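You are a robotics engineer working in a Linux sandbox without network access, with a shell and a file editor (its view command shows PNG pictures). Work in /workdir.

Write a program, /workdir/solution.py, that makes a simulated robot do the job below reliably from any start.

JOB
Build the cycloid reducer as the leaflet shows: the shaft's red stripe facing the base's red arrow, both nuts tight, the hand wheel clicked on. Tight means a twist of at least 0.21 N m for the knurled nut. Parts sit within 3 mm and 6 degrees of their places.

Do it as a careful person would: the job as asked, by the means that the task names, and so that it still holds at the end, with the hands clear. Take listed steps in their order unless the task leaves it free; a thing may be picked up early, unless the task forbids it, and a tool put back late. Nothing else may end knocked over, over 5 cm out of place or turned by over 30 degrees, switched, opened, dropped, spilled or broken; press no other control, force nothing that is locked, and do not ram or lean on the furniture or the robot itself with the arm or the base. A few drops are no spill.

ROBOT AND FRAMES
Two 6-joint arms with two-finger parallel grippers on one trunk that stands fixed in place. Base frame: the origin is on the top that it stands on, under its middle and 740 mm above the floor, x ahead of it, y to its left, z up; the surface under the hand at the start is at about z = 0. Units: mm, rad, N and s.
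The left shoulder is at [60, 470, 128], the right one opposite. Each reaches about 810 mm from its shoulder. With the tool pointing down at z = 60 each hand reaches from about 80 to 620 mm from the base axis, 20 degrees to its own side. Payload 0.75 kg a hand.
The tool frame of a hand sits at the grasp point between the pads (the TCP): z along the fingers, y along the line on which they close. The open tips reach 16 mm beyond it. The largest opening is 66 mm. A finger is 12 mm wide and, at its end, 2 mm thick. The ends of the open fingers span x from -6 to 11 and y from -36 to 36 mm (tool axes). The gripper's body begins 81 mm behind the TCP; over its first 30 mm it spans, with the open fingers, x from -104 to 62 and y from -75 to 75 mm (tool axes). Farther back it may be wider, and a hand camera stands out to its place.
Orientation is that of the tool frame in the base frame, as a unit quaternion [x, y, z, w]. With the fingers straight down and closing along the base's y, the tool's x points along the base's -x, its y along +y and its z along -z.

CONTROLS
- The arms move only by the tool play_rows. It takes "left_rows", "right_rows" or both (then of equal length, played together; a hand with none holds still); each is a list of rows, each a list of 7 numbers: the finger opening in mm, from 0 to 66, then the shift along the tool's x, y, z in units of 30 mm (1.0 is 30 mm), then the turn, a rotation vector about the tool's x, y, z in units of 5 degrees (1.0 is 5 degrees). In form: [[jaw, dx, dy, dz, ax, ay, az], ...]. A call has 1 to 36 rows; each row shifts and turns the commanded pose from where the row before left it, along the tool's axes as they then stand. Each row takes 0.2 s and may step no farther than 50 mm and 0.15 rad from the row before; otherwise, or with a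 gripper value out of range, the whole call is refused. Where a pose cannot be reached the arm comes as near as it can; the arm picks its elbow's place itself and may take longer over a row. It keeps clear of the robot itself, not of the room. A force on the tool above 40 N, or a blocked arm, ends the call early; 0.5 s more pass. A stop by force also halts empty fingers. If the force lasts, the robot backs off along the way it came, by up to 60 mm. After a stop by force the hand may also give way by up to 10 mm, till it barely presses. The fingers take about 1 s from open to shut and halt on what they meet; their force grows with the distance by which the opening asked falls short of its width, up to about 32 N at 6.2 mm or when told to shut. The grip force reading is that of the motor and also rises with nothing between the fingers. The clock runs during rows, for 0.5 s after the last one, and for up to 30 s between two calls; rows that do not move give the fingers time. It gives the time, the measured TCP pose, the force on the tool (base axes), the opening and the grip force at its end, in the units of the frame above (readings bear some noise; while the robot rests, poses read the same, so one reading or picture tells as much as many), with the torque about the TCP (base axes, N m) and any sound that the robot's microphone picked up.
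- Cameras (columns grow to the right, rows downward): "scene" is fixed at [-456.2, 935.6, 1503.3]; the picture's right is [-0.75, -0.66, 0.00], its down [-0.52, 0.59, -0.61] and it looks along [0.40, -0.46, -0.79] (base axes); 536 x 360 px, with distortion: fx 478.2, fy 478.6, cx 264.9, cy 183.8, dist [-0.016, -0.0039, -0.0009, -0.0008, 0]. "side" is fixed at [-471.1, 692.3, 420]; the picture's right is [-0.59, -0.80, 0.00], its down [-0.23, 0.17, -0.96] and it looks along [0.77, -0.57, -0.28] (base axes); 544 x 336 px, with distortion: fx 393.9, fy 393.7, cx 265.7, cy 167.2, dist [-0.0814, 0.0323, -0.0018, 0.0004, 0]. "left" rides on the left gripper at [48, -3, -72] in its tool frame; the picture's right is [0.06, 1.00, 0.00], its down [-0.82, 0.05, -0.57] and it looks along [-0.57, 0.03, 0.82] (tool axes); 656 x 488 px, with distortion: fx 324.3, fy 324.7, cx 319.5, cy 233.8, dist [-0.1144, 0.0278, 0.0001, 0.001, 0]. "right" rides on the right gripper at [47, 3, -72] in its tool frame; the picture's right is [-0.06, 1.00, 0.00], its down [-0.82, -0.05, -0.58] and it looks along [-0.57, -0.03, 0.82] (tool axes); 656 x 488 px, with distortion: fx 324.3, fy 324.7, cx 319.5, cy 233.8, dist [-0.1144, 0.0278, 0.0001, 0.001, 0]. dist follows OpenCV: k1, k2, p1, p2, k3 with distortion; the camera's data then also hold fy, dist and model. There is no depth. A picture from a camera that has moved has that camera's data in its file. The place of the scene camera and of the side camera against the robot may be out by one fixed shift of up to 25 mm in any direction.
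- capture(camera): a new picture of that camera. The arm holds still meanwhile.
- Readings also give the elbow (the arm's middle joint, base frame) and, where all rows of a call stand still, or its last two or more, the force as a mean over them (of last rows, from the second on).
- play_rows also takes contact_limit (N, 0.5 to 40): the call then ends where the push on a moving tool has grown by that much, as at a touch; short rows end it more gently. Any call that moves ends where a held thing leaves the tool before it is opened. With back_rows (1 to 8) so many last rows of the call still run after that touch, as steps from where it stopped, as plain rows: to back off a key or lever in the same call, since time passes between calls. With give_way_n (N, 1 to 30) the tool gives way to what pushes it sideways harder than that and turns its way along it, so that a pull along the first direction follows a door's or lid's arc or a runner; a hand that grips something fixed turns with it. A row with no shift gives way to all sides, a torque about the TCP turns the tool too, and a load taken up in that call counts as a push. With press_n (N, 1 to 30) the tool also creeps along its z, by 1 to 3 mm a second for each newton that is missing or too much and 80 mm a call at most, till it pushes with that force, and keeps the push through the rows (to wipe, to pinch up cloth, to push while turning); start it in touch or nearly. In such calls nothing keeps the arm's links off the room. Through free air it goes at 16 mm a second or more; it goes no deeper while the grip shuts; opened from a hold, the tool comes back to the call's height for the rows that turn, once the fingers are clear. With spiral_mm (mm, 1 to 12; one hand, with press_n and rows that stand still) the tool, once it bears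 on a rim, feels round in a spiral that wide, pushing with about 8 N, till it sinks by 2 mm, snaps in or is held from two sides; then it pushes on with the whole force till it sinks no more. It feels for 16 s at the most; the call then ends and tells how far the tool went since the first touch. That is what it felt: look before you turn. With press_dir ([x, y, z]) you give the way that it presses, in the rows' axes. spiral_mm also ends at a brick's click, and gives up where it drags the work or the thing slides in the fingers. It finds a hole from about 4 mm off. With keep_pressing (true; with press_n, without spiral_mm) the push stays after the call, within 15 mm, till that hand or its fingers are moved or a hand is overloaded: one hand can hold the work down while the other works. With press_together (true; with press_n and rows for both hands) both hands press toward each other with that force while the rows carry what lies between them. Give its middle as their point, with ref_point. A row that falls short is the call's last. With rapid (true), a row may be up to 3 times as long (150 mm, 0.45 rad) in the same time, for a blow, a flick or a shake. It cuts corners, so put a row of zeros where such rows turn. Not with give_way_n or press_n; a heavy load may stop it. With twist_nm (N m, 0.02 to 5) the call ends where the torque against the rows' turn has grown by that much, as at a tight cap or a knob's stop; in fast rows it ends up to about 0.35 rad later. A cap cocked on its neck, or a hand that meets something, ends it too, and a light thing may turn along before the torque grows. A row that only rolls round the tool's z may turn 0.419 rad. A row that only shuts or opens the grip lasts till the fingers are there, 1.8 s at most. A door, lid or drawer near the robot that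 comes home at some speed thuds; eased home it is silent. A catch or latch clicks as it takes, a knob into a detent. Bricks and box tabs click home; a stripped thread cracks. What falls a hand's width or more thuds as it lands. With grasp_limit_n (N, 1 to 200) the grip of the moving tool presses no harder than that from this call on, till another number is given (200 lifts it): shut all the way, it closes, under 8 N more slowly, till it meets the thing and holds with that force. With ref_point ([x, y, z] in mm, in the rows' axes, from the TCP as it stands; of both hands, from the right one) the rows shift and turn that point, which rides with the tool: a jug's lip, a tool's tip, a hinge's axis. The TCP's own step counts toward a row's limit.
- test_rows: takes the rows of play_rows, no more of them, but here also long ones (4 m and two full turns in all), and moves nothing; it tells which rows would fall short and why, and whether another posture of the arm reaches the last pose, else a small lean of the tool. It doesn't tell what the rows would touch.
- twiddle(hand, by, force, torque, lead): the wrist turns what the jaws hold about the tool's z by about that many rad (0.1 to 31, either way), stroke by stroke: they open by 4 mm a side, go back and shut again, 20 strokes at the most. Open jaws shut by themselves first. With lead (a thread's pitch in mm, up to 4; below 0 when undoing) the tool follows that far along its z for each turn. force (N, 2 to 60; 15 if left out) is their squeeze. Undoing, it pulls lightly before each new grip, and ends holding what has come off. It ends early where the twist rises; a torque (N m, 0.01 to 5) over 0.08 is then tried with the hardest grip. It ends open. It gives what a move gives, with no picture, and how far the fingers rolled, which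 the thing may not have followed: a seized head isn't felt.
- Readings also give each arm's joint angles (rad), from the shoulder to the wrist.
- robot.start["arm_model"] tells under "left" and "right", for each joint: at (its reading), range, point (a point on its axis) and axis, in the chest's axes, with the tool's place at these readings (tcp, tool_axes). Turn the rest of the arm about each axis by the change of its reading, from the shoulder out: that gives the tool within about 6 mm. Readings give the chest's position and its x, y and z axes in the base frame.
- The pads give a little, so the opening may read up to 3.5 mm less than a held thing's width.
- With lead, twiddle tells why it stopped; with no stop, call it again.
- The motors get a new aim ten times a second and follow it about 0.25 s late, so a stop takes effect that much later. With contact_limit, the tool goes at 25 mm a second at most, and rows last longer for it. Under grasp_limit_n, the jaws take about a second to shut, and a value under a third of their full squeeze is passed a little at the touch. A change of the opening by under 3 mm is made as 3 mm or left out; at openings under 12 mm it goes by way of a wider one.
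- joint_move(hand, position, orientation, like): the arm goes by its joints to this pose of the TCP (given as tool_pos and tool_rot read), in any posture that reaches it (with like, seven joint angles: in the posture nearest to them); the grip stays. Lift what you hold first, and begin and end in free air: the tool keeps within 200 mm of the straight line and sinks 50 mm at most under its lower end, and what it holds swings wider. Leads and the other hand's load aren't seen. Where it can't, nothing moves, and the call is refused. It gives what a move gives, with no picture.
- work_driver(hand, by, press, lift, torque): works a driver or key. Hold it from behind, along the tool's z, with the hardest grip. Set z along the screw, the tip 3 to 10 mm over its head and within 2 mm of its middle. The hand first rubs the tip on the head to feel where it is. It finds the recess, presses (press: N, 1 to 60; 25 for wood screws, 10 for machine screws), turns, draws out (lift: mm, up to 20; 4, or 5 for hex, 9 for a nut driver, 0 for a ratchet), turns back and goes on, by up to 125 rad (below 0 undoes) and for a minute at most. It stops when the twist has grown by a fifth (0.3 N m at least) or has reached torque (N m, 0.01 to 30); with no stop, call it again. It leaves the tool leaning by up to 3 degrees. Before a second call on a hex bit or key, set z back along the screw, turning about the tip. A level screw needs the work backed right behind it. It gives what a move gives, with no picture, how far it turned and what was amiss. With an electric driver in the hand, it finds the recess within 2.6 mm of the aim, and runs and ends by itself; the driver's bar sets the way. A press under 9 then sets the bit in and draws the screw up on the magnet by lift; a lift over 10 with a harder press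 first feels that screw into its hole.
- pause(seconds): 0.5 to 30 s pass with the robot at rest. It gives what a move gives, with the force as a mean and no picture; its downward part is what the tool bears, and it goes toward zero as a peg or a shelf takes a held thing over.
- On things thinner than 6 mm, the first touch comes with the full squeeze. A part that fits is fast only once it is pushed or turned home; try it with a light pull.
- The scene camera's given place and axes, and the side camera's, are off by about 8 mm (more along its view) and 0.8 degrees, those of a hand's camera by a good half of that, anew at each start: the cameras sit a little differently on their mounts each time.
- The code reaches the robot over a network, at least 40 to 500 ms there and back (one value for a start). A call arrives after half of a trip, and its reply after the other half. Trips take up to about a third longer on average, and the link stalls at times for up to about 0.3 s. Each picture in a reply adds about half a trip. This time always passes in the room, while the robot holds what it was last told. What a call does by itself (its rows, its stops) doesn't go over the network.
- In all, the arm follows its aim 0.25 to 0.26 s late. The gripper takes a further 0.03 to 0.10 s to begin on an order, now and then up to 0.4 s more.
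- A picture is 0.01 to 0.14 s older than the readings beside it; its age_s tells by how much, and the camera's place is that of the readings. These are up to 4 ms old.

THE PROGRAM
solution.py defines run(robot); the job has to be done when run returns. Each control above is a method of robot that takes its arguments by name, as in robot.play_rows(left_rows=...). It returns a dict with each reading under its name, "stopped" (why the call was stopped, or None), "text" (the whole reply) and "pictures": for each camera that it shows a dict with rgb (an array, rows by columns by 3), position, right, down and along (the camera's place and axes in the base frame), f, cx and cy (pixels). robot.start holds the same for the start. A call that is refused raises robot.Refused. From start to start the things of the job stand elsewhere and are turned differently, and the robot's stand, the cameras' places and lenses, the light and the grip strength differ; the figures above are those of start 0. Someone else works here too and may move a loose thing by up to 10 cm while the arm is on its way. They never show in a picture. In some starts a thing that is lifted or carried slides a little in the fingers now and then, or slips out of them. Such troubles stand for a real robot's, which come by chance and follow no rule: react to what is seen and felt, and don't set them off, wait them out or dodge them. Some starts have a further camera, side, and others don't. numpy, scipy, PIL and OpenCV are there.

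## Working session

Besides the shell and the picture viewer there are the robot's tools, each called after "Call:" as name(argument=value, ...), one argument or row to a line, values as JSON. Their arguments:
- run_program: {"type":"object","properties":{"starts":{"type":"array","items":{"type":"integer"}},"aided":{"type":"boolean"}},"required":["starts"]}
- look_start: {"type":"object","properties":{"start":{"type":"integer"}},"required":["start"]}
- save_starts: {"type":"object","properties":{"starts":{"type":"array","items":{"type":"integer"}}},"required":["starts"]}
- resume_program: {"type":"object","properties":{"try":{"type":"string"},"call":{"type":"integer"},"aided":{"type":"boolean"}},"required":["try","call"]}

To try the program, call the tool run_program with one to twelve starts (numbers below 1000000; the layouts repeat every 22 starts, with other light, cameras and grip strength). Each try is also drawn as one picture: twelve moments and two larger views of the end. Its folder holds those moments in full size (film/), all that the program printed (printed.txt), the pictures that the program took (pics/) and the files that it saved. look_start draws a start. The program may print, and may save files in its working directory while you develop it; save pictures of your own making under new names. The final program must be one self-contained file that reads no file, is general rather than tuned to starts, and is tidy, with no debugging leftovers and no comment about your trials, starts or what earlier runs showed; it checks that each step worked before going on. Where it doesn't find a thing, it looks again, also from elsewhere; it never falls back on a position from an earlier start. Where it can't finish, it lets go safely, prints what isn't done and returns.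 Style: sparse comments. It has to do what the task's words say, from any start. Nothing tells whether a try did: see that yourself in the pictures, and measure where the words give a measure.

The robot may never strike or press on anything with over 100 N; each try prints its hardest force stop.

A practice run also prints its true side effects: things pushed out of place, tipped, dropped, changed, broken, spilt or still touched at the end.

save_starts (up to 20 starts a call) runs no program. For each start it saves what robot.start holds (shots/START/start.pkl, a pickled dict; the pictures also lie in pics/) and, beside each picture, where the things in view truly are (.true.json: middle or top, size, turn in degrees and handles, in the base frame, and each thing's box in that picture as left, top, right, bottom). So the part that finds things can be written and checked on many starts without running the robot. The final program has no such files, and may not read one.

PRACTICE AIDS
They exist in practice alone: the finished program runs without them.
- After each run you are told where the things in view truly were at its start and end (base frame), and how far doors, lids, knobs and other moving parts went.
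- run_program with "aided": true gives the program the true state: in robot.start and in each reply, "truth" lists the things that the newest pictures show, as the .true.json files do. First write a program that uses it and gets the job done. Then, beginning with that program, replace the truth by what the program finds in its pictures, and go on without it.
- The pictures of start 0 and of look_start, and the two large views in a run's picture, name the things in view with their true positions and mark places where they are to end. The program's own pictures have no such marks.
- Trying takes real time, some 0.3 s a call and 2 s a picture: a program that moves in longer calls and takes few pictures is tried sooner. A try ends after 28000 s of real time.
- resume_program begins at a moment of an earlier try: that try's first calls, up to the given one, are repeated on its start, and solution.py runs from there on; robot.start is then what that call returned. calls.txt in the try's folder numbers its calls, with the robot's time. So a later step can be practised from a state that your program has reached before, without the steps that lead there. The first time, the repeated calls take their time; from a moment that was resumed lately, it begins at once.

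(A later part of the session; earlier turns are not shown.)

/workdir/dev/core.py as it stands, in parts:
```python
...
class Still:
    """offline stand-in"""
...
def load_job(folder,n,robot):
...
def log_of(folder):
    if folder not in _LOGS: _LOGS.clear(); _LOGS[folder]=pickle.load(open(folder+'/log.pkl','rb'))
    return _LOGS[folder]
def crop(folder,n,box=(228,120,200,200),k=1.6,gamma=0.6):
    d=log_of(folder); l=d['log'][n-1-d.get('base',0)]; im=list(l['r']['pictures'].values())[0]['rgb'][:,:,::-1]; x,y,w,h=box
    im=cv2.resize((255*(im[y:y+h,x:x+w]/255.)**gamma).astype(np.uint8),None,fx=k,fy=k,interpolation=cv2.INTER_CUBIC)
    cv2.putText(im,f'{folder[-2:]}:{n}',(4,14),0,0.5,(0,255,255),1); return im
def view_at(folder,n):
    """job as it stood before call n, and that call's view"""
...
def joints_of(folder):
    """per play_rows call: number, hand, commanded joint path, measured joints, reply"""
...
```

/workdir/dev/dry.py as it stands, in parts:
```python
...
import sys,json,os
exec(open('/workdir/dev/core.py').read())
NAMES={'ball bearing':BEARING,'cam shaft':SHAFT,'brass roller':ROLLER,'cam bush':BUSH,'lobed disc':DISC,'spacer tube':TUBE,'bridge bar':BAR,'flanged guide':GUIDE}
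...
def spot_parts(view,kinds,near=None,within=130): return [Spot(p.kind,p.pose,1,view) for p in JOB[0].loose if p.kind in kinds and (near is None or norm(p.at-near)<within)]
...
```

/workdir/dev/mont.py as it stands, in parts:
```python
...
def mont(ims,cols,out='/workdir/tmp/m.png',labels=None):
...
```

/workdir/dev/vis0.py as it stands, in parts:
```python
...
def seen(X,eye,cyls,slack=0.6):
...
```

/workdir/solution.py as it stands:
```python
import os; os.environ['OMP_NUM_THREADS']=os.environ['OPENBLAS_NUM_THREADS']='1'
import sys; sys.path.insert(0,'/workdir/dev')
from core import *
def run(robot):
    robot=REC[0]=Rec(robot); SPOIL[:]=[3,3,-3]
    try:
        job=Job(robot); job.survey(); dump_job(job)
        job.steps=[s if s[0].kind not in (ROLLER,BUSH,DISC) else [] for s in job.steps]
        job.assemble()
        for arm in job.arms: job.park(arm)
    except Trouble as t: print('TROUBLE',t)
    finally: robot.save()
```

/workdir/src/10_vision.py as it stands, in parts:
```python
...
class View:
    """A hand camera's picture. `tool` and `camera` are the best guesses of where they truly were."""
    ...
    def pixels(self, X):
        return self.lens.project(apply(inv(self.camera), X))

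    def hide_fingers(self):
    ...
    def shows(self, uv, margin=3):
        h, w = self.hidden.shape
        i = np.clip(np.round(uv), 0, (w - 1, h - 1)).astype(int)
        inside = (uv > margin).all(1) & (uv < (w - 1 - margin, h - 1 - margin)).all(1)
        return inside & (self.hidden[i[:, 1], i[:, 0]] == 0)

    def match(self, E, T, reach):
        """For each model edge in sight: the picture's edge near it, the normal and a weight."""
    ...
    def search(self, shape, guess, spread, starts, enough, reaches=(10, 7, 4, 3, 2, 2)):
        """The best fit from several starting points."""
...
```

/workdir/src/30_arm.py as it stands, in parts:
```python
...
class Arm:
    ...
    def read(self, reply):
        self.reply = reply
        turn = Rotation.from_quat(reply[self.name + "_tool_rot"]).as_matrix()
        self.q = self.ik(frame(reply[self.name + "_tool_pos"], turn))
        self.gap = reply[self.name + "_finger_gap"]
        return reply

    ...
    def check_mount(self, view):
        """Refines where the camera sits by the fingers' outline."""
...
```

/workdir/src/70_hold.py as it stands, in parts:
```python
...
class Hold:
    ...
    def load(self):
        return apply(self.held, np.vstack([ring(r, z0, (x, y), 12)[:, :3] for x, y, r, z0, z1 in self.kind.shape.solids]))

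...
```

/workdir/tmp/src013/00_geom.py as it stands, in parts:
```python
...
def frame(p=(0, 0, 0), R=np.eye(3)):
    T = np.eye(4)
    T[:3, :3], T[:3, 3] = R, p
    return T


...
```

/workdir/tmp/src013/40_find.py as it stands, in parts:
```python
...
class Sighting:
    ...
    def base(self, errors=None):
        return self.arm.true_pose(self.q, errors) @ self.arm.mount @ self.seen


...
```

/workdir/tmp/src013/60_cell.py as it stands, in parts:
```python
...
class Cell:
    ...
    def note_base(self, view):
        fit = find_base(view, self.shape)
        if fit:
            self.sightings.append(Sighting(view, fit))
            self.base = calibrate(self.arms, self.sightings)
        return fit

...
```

View /workdir/start0/pics/000_scene.png

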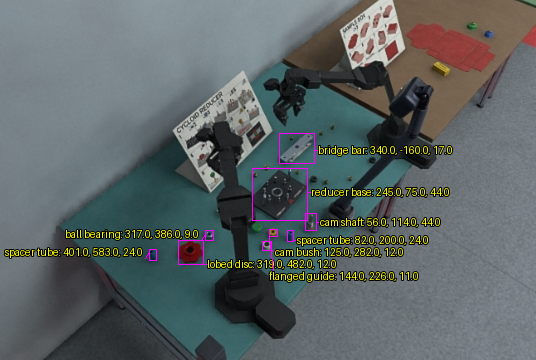

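```bash
cd /workdir; ls runs/015_start49 | head -50; ls runs/015_start49/film; python3 -c "
import json,glob
T=max((json.load(open(f))['things'] for f in glob.glob('/workdir/shots/0/pics/*.true.json')),key=len)
for t in T: print({k:v for k,v in t.items() if k!='box'})
"; cat dev/mont.py
```

```text
calls.txt
film
film.png
job154.pkl
job178.pkl
job206.pkl
job229.pkl
job257.pkl
job310.pkl
job32.pkl
job367.pkl
job404.pkl
job49.pkl
job51.pkl
job92.pkl
lens_left.pkl
lens_right.pkl
log.pkl
notes.txt
pics
printed.txt
solution.py
00_0s.png
01_30s.png
02_71s.png
03_122s.png
04_166s.png
05_216s.png
06_292s.png
07_373s.png
08_459s.png
09_571s.png
10_774s.png
11_924s.png
{'name': 'reducer base', 'centre': [245.0, 75.0, 44.0], 'size': [200.0, 144.0, 88.0], 'yaw': -87.0, 'tilt': 0, 'foot_top_z': [0.0, 88.0]}
{'name': 'ball bearing', 'centre': [317.0, 386.0, 9.0], 'size': [30.0, 30.0, 18.0], 'yaw': 80.0, 'tilt': 0, 'foot_top_z': [0.0, 18.0]}
{'name': 'cam shaft', 'centre': [56.0, 114.0, 44.0], 'size': [38.0, 38.0, 88.0], 'yaw': -124.0, 'tilt': 0, 'foot_top_z': [0.0, 88.0]}
{'name': 'brass roller', 'centre': [139.0, -97.0, 9.0], 'size': [14.0, 14.0, 18.0], 'yaw': 129.0, 'tilt': 0, 'foot_top_z': [0.0, 18.0]}
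{'name': 'brass roller', 'centre': [316.0, -300.0, 9.0], 'size': [14.0, 14.0, 18.0], 'yaw': 64.0, 'tilt': 0, 'foot_top_z': [0.0, 18.0]}
{'name': 'brass roller', 'centre': [378.0, 63.0, 9.0], 'size': [14.0, 14.0, 18.0], 'yaw': 167.0, 'tilt': 0, 'foot_top_z': [0.0, 18.0]}
{'name': 'brass roller', 'centre': [368.0, 4.0, 9.0], 'size': [14.0, 14.0, 18.0], 'yaw': 36.0, 'tilt': 0, 'foot_top_z': [0.0, 18.0]}
{'name': 'brass roller', 'centre': [396.0, -192.0, 9.0], 'size': [14.0, 14.0, 18.0], 'yaw': -10.0, 'tilt': 0, 'foot_top_z': [0.0, 18.0]}
{'name': 'brass roller', 'centre': [300.0, -362.0, 9.0], 'size': [14.0, 14.0, 18.0], 'yaw': 3.0, 'tilt': 0, 'foot_top_z': [0.0, 18.0]}
{'name': 'brass roller', 'centre': [258.0, -61.0, 9.0], 'size': [14.0, 14.0, 18.0], 'yaw': -60.0, 'tilt': 0, 'foot_top_z': [0.0, 18.0]}
{'name': 'cam bush', 'centre': [125.0, 282.0, 12.0], 'size': [28.0, 28.0, 24.0], 'yaw': -38.0, 'tilt': 0, 'foot_top_z': [0.0, 24.0]}
{'name': 'lobed disc', 'centre': [319.0, 482.0, 12.0], 'size': [89.0, 88.0, 24.0], 'yaw': -30.0, 'tilt': 0, 'foot_top_z': [0.0, 24.0]}
{'name': 'spacer tube', 'centre': [82.0, 200.0, 24.0], 'size': [18.0, 18.0, 48.0], 'yaw': -163.0, 'tilt': 0, 'foot_top_z': [0.0, 48.0]}
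{'name': 'spacer tube', 'centre': [401.0, 583.0, 24.0], 'size': [18.0, 18.0, 48.0], 'yaw': 25.0, 'tilt': 0, 'foot_top_z': [0.0, 48.0]}
{'name': 'bridge bar', 'centre': [340.0, -160.0, 17.0], 'size': [188.0, 36.0, 10.0], 'yaw': -90.0, 'tilt': 0, 'foot_top_z': [12.0, 22.0]}
{'name': 'flanged guide', 'centre': [144.0, 226.0, 11.0], 'size': [28.0, 28.0, 22.0], 'yaw': 115.0, 'tilt': 0, 'foot_top_z': [0.0, 22.0]}
import cv2, numpy as np, pickle, sys
def mont(ims,cols,out='/workdir/tmp/m.png',labels=None):
    h=max(i.shape[0] for i in ims); w=max(i.shape[1] for i in ims)
    rows=(len(ims)+cols-1)//cols
    M=np.zeros((rows*h,cols*w,3),np.uint8)
    for k,i in enumerate(ims):
        i=np.ascontiguousarray(i)
        if labels: cv2.putText(i,str(labels[k]),(4,14),0,0.5,(0,255,255),1)
        M[k//cols*h:k//cols*h+i.shape[0],k%cols*w:k%cols*w+i.shape[1]]=i
    cv2.imwrite(out,M)
```

```bash
cd /workdir; cat > tmp/a.py <<'E'
exec(open('/workdir/dev/core.py').read())
ims=[]
def show(folder,n,at):
    job,v=view_at(folder,n)
    uv=v.pixels(np.array([[*at,40.]]))[0]
    if not v.shows(uv[None])[0]: return
    x,y=np.clip(uv-80,0,(656-160,488-160)).astype(int)
    im=crop(folder,n,(x,y,160,160),1.6)
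    s=spot_parts(v,[SHAFT],np.array(at),30)
    cv2.putText(im,str([round(k.merit,2) for k in s]),(4,250),0,0.5,(0,255,255),1)
    ims.append(im)
for f,at,N in (('runs/015_start49',(374,165),134),('runs/013_start44',(56,114),140)):
    d=log_of(f)
    for i,l in enumerate(d['log'][:N]):
        if l['name']=='capture': show(f,i+1,at)
print(len(ims)); mont(ims[:35],7)
E
python3 tmp/a.py
```

```text
32
```

View /workdir/tmp/m.png

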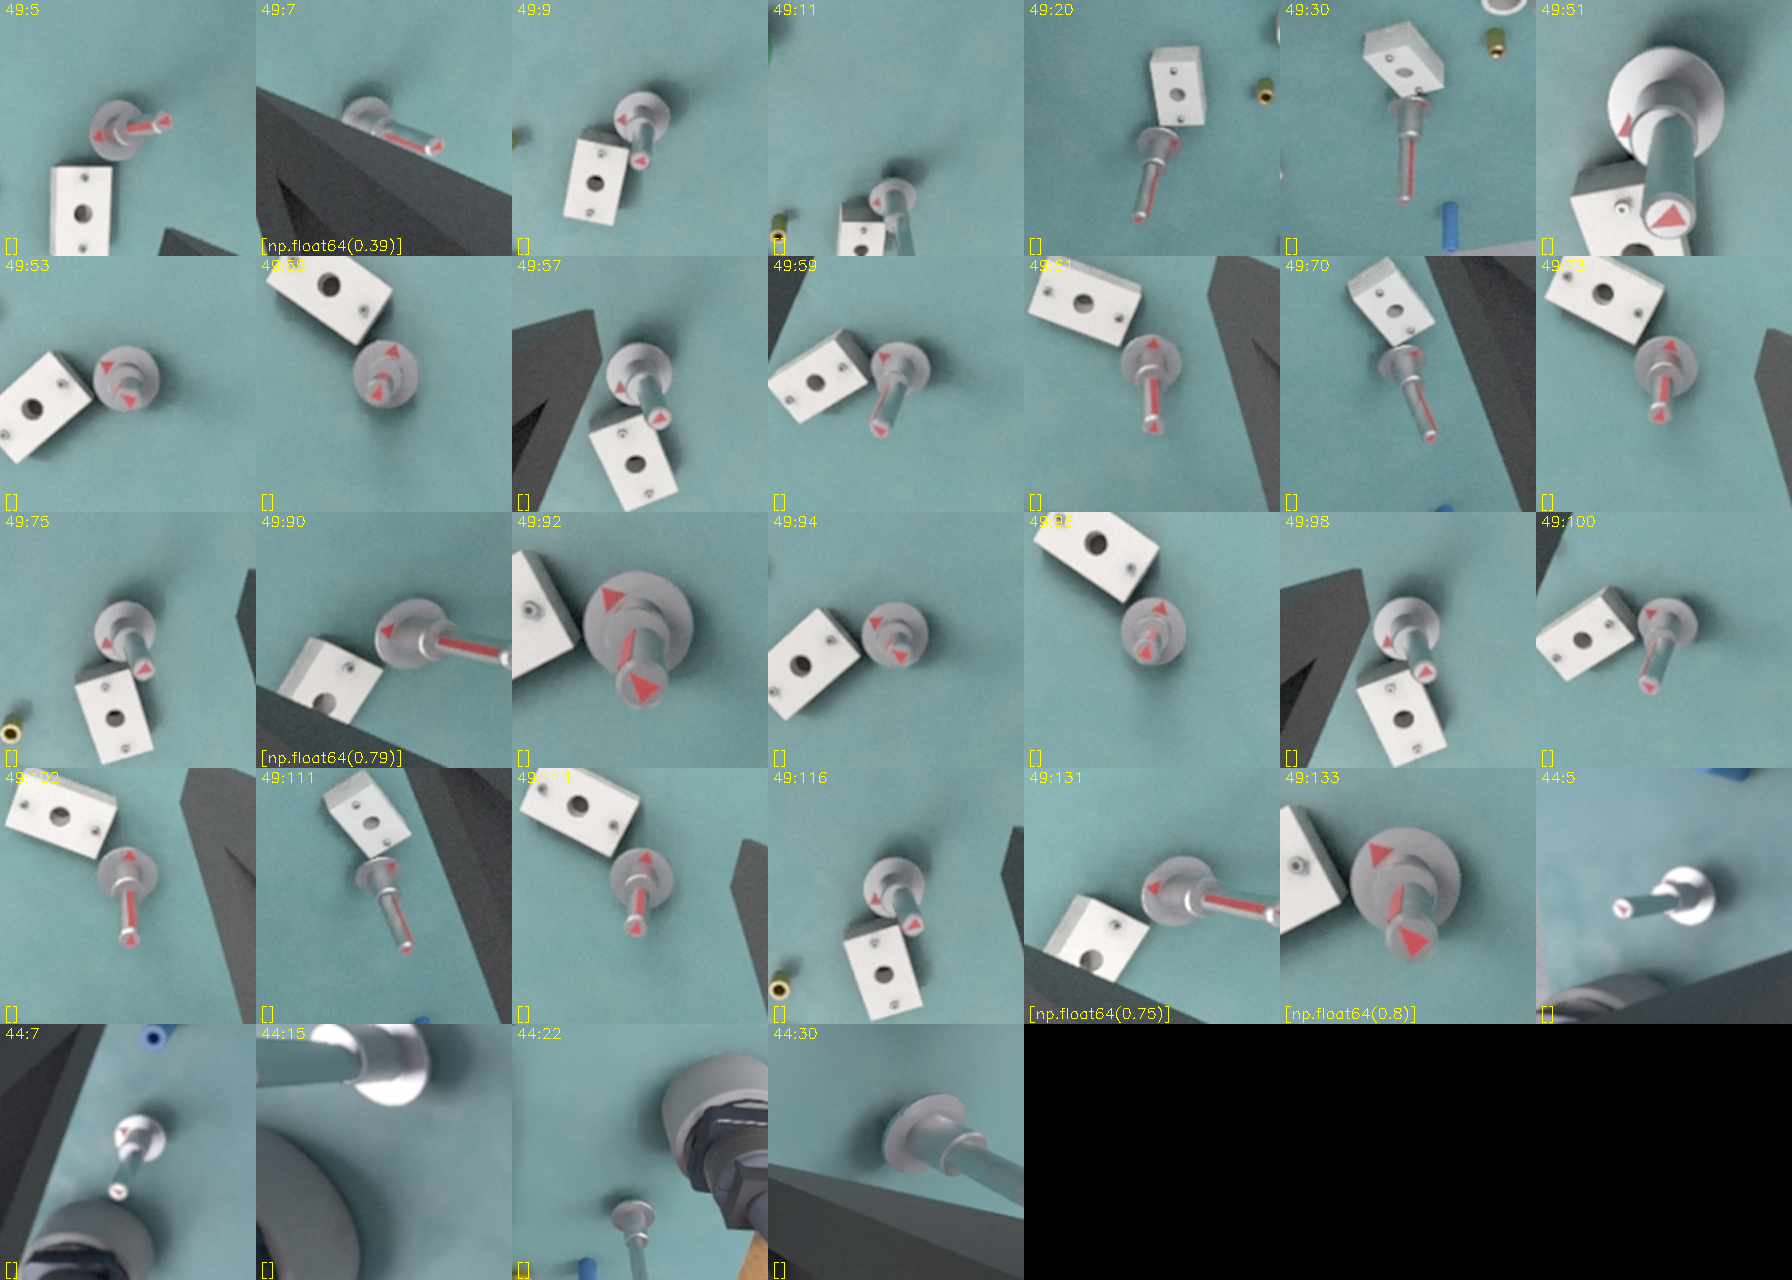

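```bash
cd /workdir; for s in 44 49 52 57 61 65; do echo "== $s"; grep -n "TROUBLE\|set down\|relay\|base again\|STOP" runs/013_start$s/notes.txt | cut -c1-150; tail -1 runs/013_start$s/notes.txt | cut -c1-100; done; cat > tmp/a.py <<'E'
exec(open('/workdir/dev/core.py').read())
for s in (44,49,52,57,61,65):
  d=log_of(f'runs/013_start{s}')
  for i,l in enumerate(d['log']):
    r=l['r']
    if r.get('stopped') or 'heard' in r.get('text','') :
        h='left' if 'left_rows' in l['kw'] else 'right'
        print(s,i+1,l['name'],len(l['kw'].get(h+'_rows',[])),r[h+'_tool_pos'],r[h+'_finger_gap'],'|',l['tag'][:40],'|',[x[:110] for x in r['text'].split('\n') if not re.match(r'(left|right)[_ ]|chest|time|stops',x)])
E
python3 tmp/a.py
```

```text
== 44
55:[83] TROUBLE the bearing won't go in
58:[87]   set down [ 0.04 -1.05  2.06]
76:[150] TROUBLE no shaft was found
78:[184] TROUBLE no shaft was found
80:[218] TROUBLE no shaft was found
82:[252] TROUBLE no shaft was found
[252] TROUBLE no shaft was found
== 49
32:[80] TROUBLE the shaft is not where it was
[649] == state 649
== 52
308:[497] TROUBLE no nut was found
311:[505] relay 23.42 1000.0 [320.  40.]
312:[509] TROUBLE the nut is not where it was
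314:[557] TROUBLE no nut was found
316:[591] TROUBLE no nut was found
[591] TROUBLE no nut was found
== 57
146:[230] TROUBLE the roller won't go in
149:[234]   set down [0.13 0.89 0.96]
264:[421] relay 1000.0 1000.0 False
265:[421] TROUBLE there is no way to bring the bar to its place
267:[421] relay 1000.0 1000.0 False
268:[421] TROUBLE there is no way to bring the bar to its place
270:[421] relay 1000.0 1000.0 False
271:[421] TROUBLE there is no way to bring the bar to its place
273:[421] relay 1000.0 1000.0 False
274:[421] TROUBLE there is no way to bring the bar to its place
[421] TROUBLE there is no way to bring the bar to its place
== 61
137:[218] TROUBLE the roller is not where it was
153:[237] relay 13.81 1000.0 [160. -60.]
157:[247]   set down [-2.08  1.08 -0.53]
198:[323] TROUBLE the disc can't be put in as it is held
201:[326]   set down [ 0.36  0.2  -1.37]
266:[444] relay 14.29 30.01 [160. -20.]
270:[456]   set down [-0.26  0.89 -1.93]
331:[556] relay 0.23 1000.0 [160.  40.]
335:[567]   set down [-1.18  0.65 -1.26]
[604] == state 604
== 65
22:[34] TROUBLE the bearing is not where it was
50:[80] STOP time_s: 170.5 | left_force: [-2.3, 3.3, -2.4] | left_wrist_torque: [-0.25, -0.03, -0.06] | right_force: [2.2, -0.7, 2.5] | right_wrist_to
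51:[80] TROUBLE the left arm was stopped on its way: stopped in row 5 (left hand): the held thing left the tool; the commanded pose is now the measure
235:[408] STOP time_s: 723.9 | left_force: [0.3, -0.2, -0.4] | left_wrist_torque: [-0.01, -0.14, -0.01] | right_force: [5.0, 13.2, 3.9] | right_wrist_
236:[408] TROUBLE the right arm was stopped on its way: stopped in row 5 (right hand): the held thing left the tool; the commanded pose is now the mea
254:[451] STOP time_s: 808.2 | left_force: [-0.4, 0.0, 0.3] | left_wrist_torque: [-0.02, 0.0, -0.02] | right_force: [2.7, 1.1, 2.7] | right_wrist_torq
255:[451] TROUBLE the right arm was stopped on its way: stopped in row 5 (right hand): the held thing left the tool; the commanded pose is now the mea
258:[488] relay 1000.0 1000.0 False
259:[488] TROUBLE there is no way to bring the bar to its place
261:[488] relay 1000.0 1000.0 False
262:[488] TROUBLE there is no way to bring the bar to its place
264:[488] relay 1000.0 1000.0 False
265:[488] TROUBLE there is no way to bring the bar to its place
[488] TROUBLE there is no way to bring the bar to its place
49 577 twiddle 0 [227.7, -148.0, 83.9] 62.3 |   foot [ 0.14  1.09 79.54] [1.0, 1.3, 5. | ['fingers rolled: 0.524', 'strokes: 2', 'stopped: the twist at the wrist rose to the torque asked for']
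49 581 play_rows 6 [227.8, -147.2, 104.7] 35.7 |   foot [-0.02  0.54 79.34] [-0.9, 0.1, 0 | ['stopped in row 5 (right hand): the held thing left the tool; the commanded pose is now the measured one']
49 610 twiddle 0 [213.5, 10.3, 96.3] 26.6 |   foot [-0.61  1.4  77.82] [2.5, 8.6, -2 | ['fingers rolled: 0.052', 'strokes: 3', 'stopped: the arm has no room for the strokes']
52 459 twiddle 0 [195.2, -62.1, 86.0] 27.6 |   foot [ 0.25  0.04 83.2 ] [-3.0, -5.9,  | ['fingers rolled: 0.0', 'strokes: 0', 'stopped: the grip shut on nothing']
61 515 twiddle 0 [297.1, -46.9, 104.8] 26.5 |   foot [ 0.95 -0.43 82.24] [-1.9, -1.8,  | ['fingers rolled: 0.96', 'strokes: 4', 'stopped: the arm has no room for the strokes']
61 550 twiddle 0 [283.3, -203.7, 103.7] 26.8 |   foot [-1.93 -0.23 84.69] [6.2, 9.7, 2. | ['fingers rolled: 0.052', 'strokes: 3', 'stopped: the arm has no room for the strokes']
65 80 play_rows 23 [369.1, 176.9, 152.3] 0.0 |   miss [-0.12  0.79  0.38 -0.16  0.03 -0 | ['stopped in row 5 (left hand): the held thing left the tool; the commanded pose is now the measured one']
65 408 play_rows 36 [275.8, 52.9, 113.8] 0.0 |   miss [ 1.28 -0.73 -4.    0.06  0.15 -0 | ['stopped in row 5 (right hand): the held thing left the tool; the commanded pose is now the measured one']
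65 451 play_rows 22 [339.7, -358.5, 108.0] 0.0 |   miss [-0.16  0.16 -0.08 -0.17  0.06 -0 | ['stopped in row 5 (right hand): the held thing left the tool; the commanded pose is now the measured one']
```

```bash
cd /workdir; sed -n '20,30p;46,56p;230,240p;250,258p' runs/013_start65/notes.txt | cut -c1-170; sed -n '134,142p' runs/013_start61/notes.txt | cut -c1-170; cat > tmp/a.py <<'E'
exec(open('/workdir/dev/core.py').read())
for c in joints_of('runs/013_start65'):
    if c['n'] in (80,408,451):
        a=c['arm']; print(c['n'],a.fk(c['q0'])[:3,3]); print(np.array([a.fk(p)[:3,3] for p in c['P'][:8]]))
d=log_of('runs/013_start65')
ims=[]
for n in range(77,90):
    if d['log'][n-1]['name']=='capture': ims.append(crop('runs/013_start65',n,(0,0,656,488),0.7))
for n in list(range(409,414))+list(range(452,460)):
    if d['log'][n-1]['name']=='capture': ims.append(crop('runs/013_start65',n,(0,0,656,488),0.7))
mont(ims,4)
E
python3 tmp/a.py
```

```text
[32] found shaft [371.68 171.14] 0.7
[32] == state 32
[34] TROUBLE the bearing is not where it was
[34] == state 34
[36] found bearing [ 125.52 -151.52] 0.83
[38] pick bearing right [75.  0.] off [-0.75  0.57  1.01] score 0.86
[43]   miss [-0.37  0.49  0.14 -0.01 -0.17 -0.08] gap 29.0 force 23.8
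[45]   held [ 0.28  0.02  0.26  0.08 -0.09  0.  ] 0.94 114
[45]   base [-0.95  0.23  0.14  0.07 -0.17 -0.08] 0.92 244
[45]   foot [ 2.05 -0.14 32.28] [5.9, 6.8, 0.8]
[53]   lined up [ 0.21  0.86 22.85] cost 9.6
[68]   foot [ 1.07  0.23 15.18] [-4.0, -6.9, 3.8]
[70] == state 70
[73] pick shaft left [345.  20.] off [ 3.53 -2.14 -0.07] score 0.45
[79]   miss [-0.12  0.79  0.38 -0.16  0.03 -0.01] gap 11.3 force 23.8
[80] STOP time_s: 170.5 | left_force: [-2.3, 3.3, -2.4] | left_wrist_torque: [-0.25, -0.03, -0.06] | right_force: [2.2, -0.7, 2.5] | right_wrist_torque: [-0.01, 0.08, 0.0
[80] TROUBLE the left arm was stopped on its way: stopped in row 5 (left hand): the held thing left the tool; the commanded pose is now the measured one
[80] == state 80
[84] found shaft [371.17 173.36] 0.75
[86] pick shaft left [345.  20.] off [ 2.22 -2.46  0.1 ] score 0.41
[90]   miss [-0.4   0.25  0.38  0.1  -0.11  0.2 ] gap 11.3 force 24.2
[92]   held [ 0.96 -0.54 -0.48  0.22  0.39 -0.5 ] 0.53 146
[392]   base [ 0.16  0.02  0.09  0.08 -0.05  0.09] 0.64 301
[392]   foot [ 0.4   0.05 15.88] [0.5, -3.6, 4.9]
[394] == state 394
[398] pick tube right [210.   0.] off [-1.14 -1.51  0.  ] score 0.91
[407]   miss [ 1.28 -0.73 -4.    0.06  0.15 -0.01] gap 16.8 force 23.9
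[408] STOP time_s: 723.9 | left_force: [0.3, -0.2, -0.4] | left_wrist_torque: [-0.01, -0.14, -0.01] | right_force: [5.0, 13.2, 3.9] | right_wrist_torque: [-0.24, 0.01, 0.
[408] TROUBLE the right arm was stopped on its way: stopped in row 5 (right hand): the held thing left the tool; the commanded pose is now the measured one
[408] == state 408
[414] found tube [281.2   49.21] 0.91
[418] pick tube right [210.   0.] off [-1.37 -0.54 -0.18] score 0.91
[427]   miss [ 0.11 -0.29 -1.43 -0.02  0.02 -0.33] gap 16.8 force 24.1
[440]   foot [ 2.19  0.94 15.12] [-0.1, -2.0, -1.0]
[442] == state 442
[444] pick bar right [89.63  0.  ] off [-0.88  0.06  0.15] score 0.96
[450]   miss [-0.16  0.16 -0.08 -0.17  0.06 -0.13] gap 35.5 force 24.0
[451] STOP time_s: 808.2 | left_force: [-0.4, 0.0, 0.3] | left_wrist_torque: [-0.02, 0.0, -0.02] | right_force: [2.7, 1.1, 2.7] | right_wrist_torque: [-0.23, 0.23, -0.01]
[451] TROUBLE the right arm was stopped on its way: stopped in row 5 (right hand): the held thing left the tool; the commanded pose is now the measured one
[451] == state 451
[488] found bar [505.45  -4.29] 0.63
[488] relay 1000.0 1000.0 False
[214]   base [ 0.11 -0.43  0.07 -0.28 -0.01  0.16] 0.63 295
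[214]   foot [-0.83  0.67 32.46] [5.4, 9.9, 7.7]
[216] == state 216
[218] TROUBLE the roller is not where it was
[218] == state 218
[220] found roller [127.25 -86.21] 0.73
[222] pick roller right [75.  0.] off [-0.55  0.88 -1.62] score 0.79
[226]   miss [-0.77  0.24 -0.89 -0.25 -0.15 -0.22] gap 13.0 force 19.6
[228]   held [ 1.03 -0.1   0.22 -0.    0.    0.  ] 0.77 35
80 [372.2 178.7  78.6]
[[374.31 174.77 113.26]
 [373.51 174.98 129.22]
 [372.72 175.2  145.2 ]
 [371.96 175.44 161.17]
 [371.22 175.7  177.15]
 [371.22 175.7  177.15]
 [371.94 163.78 163.79]
 [372.09 137.83 164.26]]
408 [276.4  52.5  50.8]
[[277.55  57.01 101.54]
 [277.13  55.93 120.41]
 [276.63  54.75 112.99]
 [276.39  54.41 131.84]
 [276.03  53.37 171.59]
 [276.03  53.37 171.59]
 [280.85  50.14 150.84]
 [285.33  38.47 171.36]]
451 [ 338.8 -356.6   29.3]
[[ 344.88 -354.29   60.54]
 [ 344.38 -354.88   79.37]
 [ 343.86 -355.44   98.2 ]
 [ 343.33 -355.96  117.02]
 [ 342.79 -356.45  135.83]
 [ 342.24 -356.9   154.64]
 [ 342.24 -356.9   154.64]
 [ 345.71 -345.19  144.34]]
```

View /workdir/tmp/m.png

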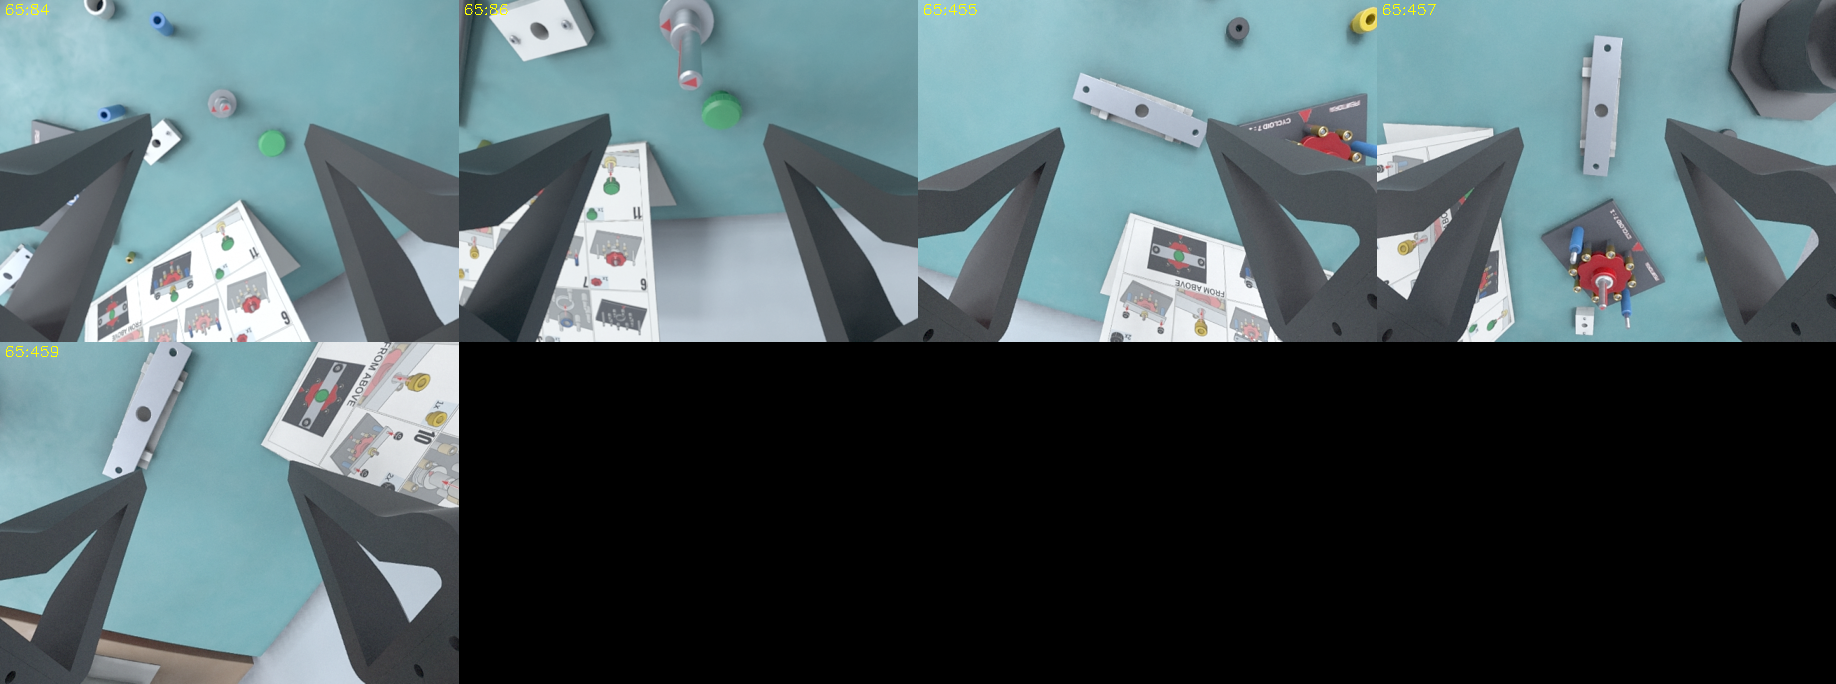

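```bash
cd /workdir; ls tmp | head -80; du -sh runs tmp shots; df -h /workdir | tail -1; ls runs/009_start22 runs/008_start12 | head -40; python3 - <<'E'
import pickle
L=pickle.load(open('/workdir/tmp/layouts.pkl','rb')); print(L.keys())
for n,(b,parts,leaf) in L.items(): print(n,b[:2,3].round(),[(k,P[:2,3].round().tolist()) for k,P in parts if k in('nut','wheel','stand','shaft')])
E
```

```text
__pycache__
a.py
all.py
b.py
basefits.pkl
basefits2.pkl
c.py
cal9.pkl
cover.py
d.py
d1.txt
d2.txt
dry.txt
e.py
ev.py
f.py
fr.pkl
fr.py
fr2.py
fr3.py
g.py
h.py
i.py
j.py
k.py
l.py
m.png
m2.png
mounts.pkl
n.py
o.py
p.py
rep.py
sets.pkl
sight44.pkl
sight49.pkl
sight52.pkl
sight57.pkl
sight61.pkl
sight65.pkl
sol_build.py
src013
2.2G	runs
676M	tmp
95M	shots
/dev/vda        252G  4.3G   77G   6% /
runs/008_start12:
calls.txt
film
film.png
log.pkl
pics
printed.txt
solution.py

runs/009_start22:
calls.txt
film
film.png
log.pkl
pics
printed.txt
solution.pyTraceback (most recent call last):
  File "<stdin>", line 2, in <module>
FileNotFoundError: [Errno 2] No such file or directory: '/workdir/tmp/layouts.pkl'
```

```bash
cd /workdir; cat runs/009_start22/solution.py; cat runs/009_start22/calls.txt | head -50; ls -la tmp/*.pkl; cat tmp/all.py | head -40
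```

```text
exec(open('/workdir/dev/core.py').read())
SURVEY=[(270,130,280,-90,-25),(170,260,280,-100,-20),(370,280,280,-80,-25),(300,500,280,-90,-25),(300,430,280,60,-25)]
def run(robot):
    robot=Rec(robot); A=[Arm(robot,h) for h in('left','right')]
    def park(a): a.follow(a.arc(a.pose,frame([*(a.shoulder[:2]+polar(230,a.side*.4)),250],downward(a.side*.4))),66)
    for a in A: a.resync()
    park(A[1])
    for a in A:
        for x,y,z,yaw,tilt in SURVEY:
            T=frame([x,a.side*y,z],downward(np.radians(a.side*yaw),np.radians(tilt)))
            if not a.follow(a.arc(a.pose,T),66): print('short',a.name,x,y,a.reply['text'][:200]); a.resync()
            a.look()
        park(a)
    robot.save()
1 1.0 s joint_move
2 1.9 s joint_move
3 6.9 s play_rows
4 12.2 s play_rows
5 12.3 s capture
6 15.1 s play_rows
7 15.2 s capture
8 18.4 s play_rows
9 18.5 s capture
10 21.5 s play_rows
11 21.6 s capture
12 29.1 s play_rows
13 29.3 s capture
14 33.0 s play_rows
15 38.9 s play_rows
16 39.0 s capture
17 41.8 s play_rows
18 41.9 s capture
19 44.9 s play_rows
20 45.0 s capture
21 47.9 s play_rows
22 48.1 s capture
23 55.6 s play_rows
24 55.8 s capture
25 59.5 s play_rows
-rw-r--r-- 1 agent agent     45231 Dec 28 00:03 tmp/basefits.pkl
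-rw-r--r-- 1 agent agent    111645 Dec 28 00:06 tmp/basefits2.pkl
-rw-r--r-- 1 agent agent      7463 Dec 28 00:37 tmp/cal9.pkl
-rw-r--r-- 1 agent agent   2046837 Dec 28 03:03 tmp/fr.pkl
-rw-r--r-- 1 agent agent      7437 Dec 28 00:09 tmp/mounts.pkl
-rw-r--r-- 1 agent agent 348343531 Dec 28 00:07 tmp/sets.pkl
-rw-r--r-- 1 agent agent  15596711 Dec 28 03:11 tmp/sight44.pkl
-rw-r--r-- 1 agent agent  84104091 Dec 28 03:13 tmp/sight49.pkl
-rw-r--r-- 1 agent agent  68664995 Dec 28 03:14 tmp/sight52.pkl
-rw-r--r-- 1 agent agent  58050128 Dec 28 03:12 tmp/sight57.pkl
-rw-r--r-- 1 agent agent  75419925 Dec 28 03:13 tmp/sight61.pkl
-rw-r--r-- 1 agent agent  52261357 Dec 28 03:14 tmp/sight65.pkl
"""Builds the cycloid reducer with two arms, guided by the hand cameras. Units: mm, N; angles as named."""
import itertools
import math

import cv2
import numpy as np
from scipy import ndimage
from scipy.optimize import least_squares, linear_sum_assignment
from scipy.spatial.transform import Rotation

norm = np.linalg.norm


class Trouble(Exception):
    """A step did not work."""


# ---------------------------------------------------------------- geometry

def rx(a):
    c, s = math.cos(a), math.sin(a)
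    return np.array([[1, 0, 0], [0, c, -s], [0, s, c]])


def ry(a):
    c, s = math.cos(a), math.sin(a)
    return np.array([[c, 0, s], [0, 1, 0], [-s, 0, c]])


def rz(a):
    c, s = math.cos(a), math.sin(a)
    return np.array([[c, -s, 0], [s, c, 0], [0, 0, 1]])


def rotation(vector):
    return cv2.Rodrigues(np.asarray(vector, float))[0]


def rotvec(R):
    return Rotation.from_matrix(R).as_rotvec()
```

```bash
cd /workdir; rm -f tmp/sets.pkl; mkdir -p tmp/surv; cat > dev/mksurv.py <<'E'
import os; os.environ['OMP_NUM_THREADS']=os.environ['OPENBLAS_NUM_THREADS']='1'
exec(open('/workdir/dev/core.py').read())
for f in sys.argv[1:]:
    d=pickle.load(open(f+'/log.pkl','rb')); job=Job(Still(d['start'])); A={a.name:a for a in job.arms}; V=[]
    J=sorted(int(re.search(r'job(\d+)',g)[1]) for g in glob.glob(f+'/job*.pkl')); N=J[0] if J else 99
    for l in d['log'][:N]:
        if l['name']=='capture':
            h=l['kw']['camera']; a=A[h]; v=View(a,l['r']['pictures'][h])
            if len(a.mount_fits)<7: a.check_mount(v)
            v.hide_fingers(); V.append(v)
            if not J: job.note_base(v)
        elif 'left_tool_pos' in l['r']:
            for a in A.values(): a.read(l['r'])
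    if J:
        j=load_job(f,N,None); job.base=j.base
        for a,b in zip(job.arms,j.arms): a.errors,a.mount=b.errors,b.mount
    s=int(f.split('start')[1])
    pickle.dump(dict(start=d['start'],base=job.base,cal={a.name:(a.errors,a.mount) for a in job.arms},views=[(v.arm.name,v.rgb,v.q,v.gap) for v in V]),open(f'/workdir/tmp/surv/{s}.pkl','wb'))
    print(s,len(V),job.base[:2,3],flush=True)
E
cat >> dev/core.py <<'E'
NAMES={'ball bearing':BEARING,'cam shaft':SHAFT,'brass roller':ROLLER,'cam bush':BUSH,'lobed disc':DISC,'spacer tube':TUBE,'bridge bar':BAR,'flanged guide':GUIDE}
def truth_of(s):
    import json
    T=max((json.load(open(f))['things'] for f in glob.glob(f'/workdir/shots/{s%22}/pics/*.true.json')),key=len); seen={}
    for f in glob.glob(f'/workdir/shots/{s%22}/pics/*.true.json'):
        for t in json.load(open(f))['things']: seen[t['name'],*t['centre']]=t
    return [(NAMES.get(t['name'],t['name']),frame((*t['centre'][:2],t['foot_top_z'][0]),rz(math.radians(t['yaw'])))) for t in seen.values()]
def survey_of(s):
    d=pickle.load(open(f'/workdir/tmp/surv/{s}.pkl','rb'))
    chk=Arm.check_mount; Arm.check_mount=lambda *a:None; job=Job(Still(d['start'])); Arm.check_mount=chk; job.base=d['base']; A={a.name:a for a in job.arms}; V=[]
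    for a in job.arms: a.errors,a.mount=d['cal'][a.name]
    for h,rgb,q,gap in d['views']:
        A[h].q,A[h].gap=q,gap; V.append(View(A[h],dict(rgb=rgb)).hide_fingers())
    return job,V
E
(python3 dev/mksurv.py runs/009_* > tmp/d1.txt 2>&1 &) ; python3 dev/mksurv.py runs/013_* ; sleep 45; cat tmp/d1.txt; python3 - <<'E'
exec(open('/workdir/dev/core.py').read())
import collections
for s in range(22): print(s,dict(collections.Counter(getattr(k,'name',k) for k,P in truth_of(s))))
E
```

```text
44 14 [253.12  73.31]
49 14 [223.45 -78.97]
52 14 [185.99  23.74]
57 14 [277.67  94.61]
61 14 [ 290.43 -124.1 ]
65 14 [321.16 -95.61]
22 10 [252.29  70.59]
23 10 [ 353.07 -174.63]
25 10 [247.58  35.44]
26 10 [ 249.73 -153.59]
27 10 [222.56 -79.08]
31 10 [280.84  89.77]
32 10 [290.04  86.87]
36 10 [195.05 109.89]
0 {'reducer base': 1, 'bearing': 1, 'shaft': 1, 'roller': 7, 'bush': 1, 'disc': 1, 'tube': 2, 'bar': 1, 'guide': 1}
1 {'reducer base': 1, 'bearing': 1, 'shaft': 1, 'roller': 8, 'bush': 1, 'disc': 1, 'tube': 2, 'bar': 1}
2 {'reducer base': 1, 'bearing': 1, 'shaft': 1, 'roller': 8, 'bush': 1, 'disc': 1, 'tube': 2, 'bar': 1}
3 {'reducer base': 1, 'bearing': 1, 'shaft': 1, 'roller': 8, 'bush': 1, 'disc': 1, 'tube': 2, 'bar': 1}
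4 {'reducer base': 1, 'bearing': 1, 'shaft': 1, 'roller': 8, 'bush': 1, 'disc': 1, 'tube': 2, 'bar': 1}
5 {'reducer base': 1, 'bearing': 1, 'shaft': 1, 'roller': 8, 'bush': 1, 'disc': 1, 'tube': 2, 'bar': 1}
6 {'reducer base': 1, 'bearing': 1, 'shaft': 1, 'roller': 8, 'bush': 1, 'disc': 1, 'tube': 2, 'bar': 1}
7 {'reducer base': 1, 'bearing': 1, 'shaft': 1, 'roller': 8, 'bush': 1, 'disc': 1, 'tube': 2, 'bar': 1}
8 {'reducer base': 1, 'bearing': 1, 'shaft': 1, 'roller': 8, 'bush': 1, 'disc': 1, 'tube': 2, 'bar': 1}
9 {'reducer base': 1, 'bearing': 1, 'shaft': 1, 'roller': 8, 'bush': 1, 'disc': 1, 'tube': 2, 'bar': 1}
10 {'reducer base': 1, 'bearing': 1, 'shaft': 1, 'roller': 8, 'bush': 1, 'disc': 1, 'tube': 2, 'bar': 1}
11 {'reducer base': 1, 'bearing': 1, 'shaft': 1, 'roller': 8, 'bush': 1, 'disc': 1, 'tube': 2, 'bar': 1}
12 {'reducer base': 1, 'bearing': 1, 'shaft': 1, 'roller': 8, 'bush': 1, 'disc': 1, 'tube': 2, 'bar': 1}
13 {'reducer base': 1, 'bearing': 1, 'shaft': 1, 'roller': 8, 'bush': 1, 'disc': 1, 'tube': 2, 'bar': 1}
14 {'reducer base': 1, 'bearing': 1, 'shaft': 1, 'roller': 8, 'bush': 1, 'disc': 1, 'tube': 2, 'bar': 1}
15 {'reducer base': 1, 'bearing': 1, 'shaft': 1, 'roller': 8, 'bush': 1, 'disc': 1, 'tube': 2, 'bar': 1}
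16 {'reducer base': 1, 'bearing': 1, 'shaft': 1, 'roller': 8, 'bush': 1, 'disc': 1, 'tube': 2, 'bar': 1}
17 {'reducer base': 1, 'bearing': 1, 'shaft': 1, 'roller': 8, 'bush': 1, 'disc': 1, 'tube': 2, 'bar': 1}
18 {'reducer base': 1, 'bearing': 1, 'shaft': 1, 'roller': 8, 'bush': 1, 'disc': 1, 'tube': 2, 'bar': 1}
19 {'reducer base': 1, 'bearing': 1, 'shaft': 1, 'roller': 8, 'bush': 1, 'disc': 1, 'tube': 2, 'bar': 1}
20 {'reducer base': 1, 'bearing': 1, 'shaft': 1, 'roller': 8, 'bush': 1, 'disc': 1, 'tube': 2, 'bar': 1}
21 {'reducer base': 1, 'bearing': 1, 'shaft': 1, 'roller': 8, 'bush': 1, 'disc': 1, 'tube': 2, 'bar': 1}
```

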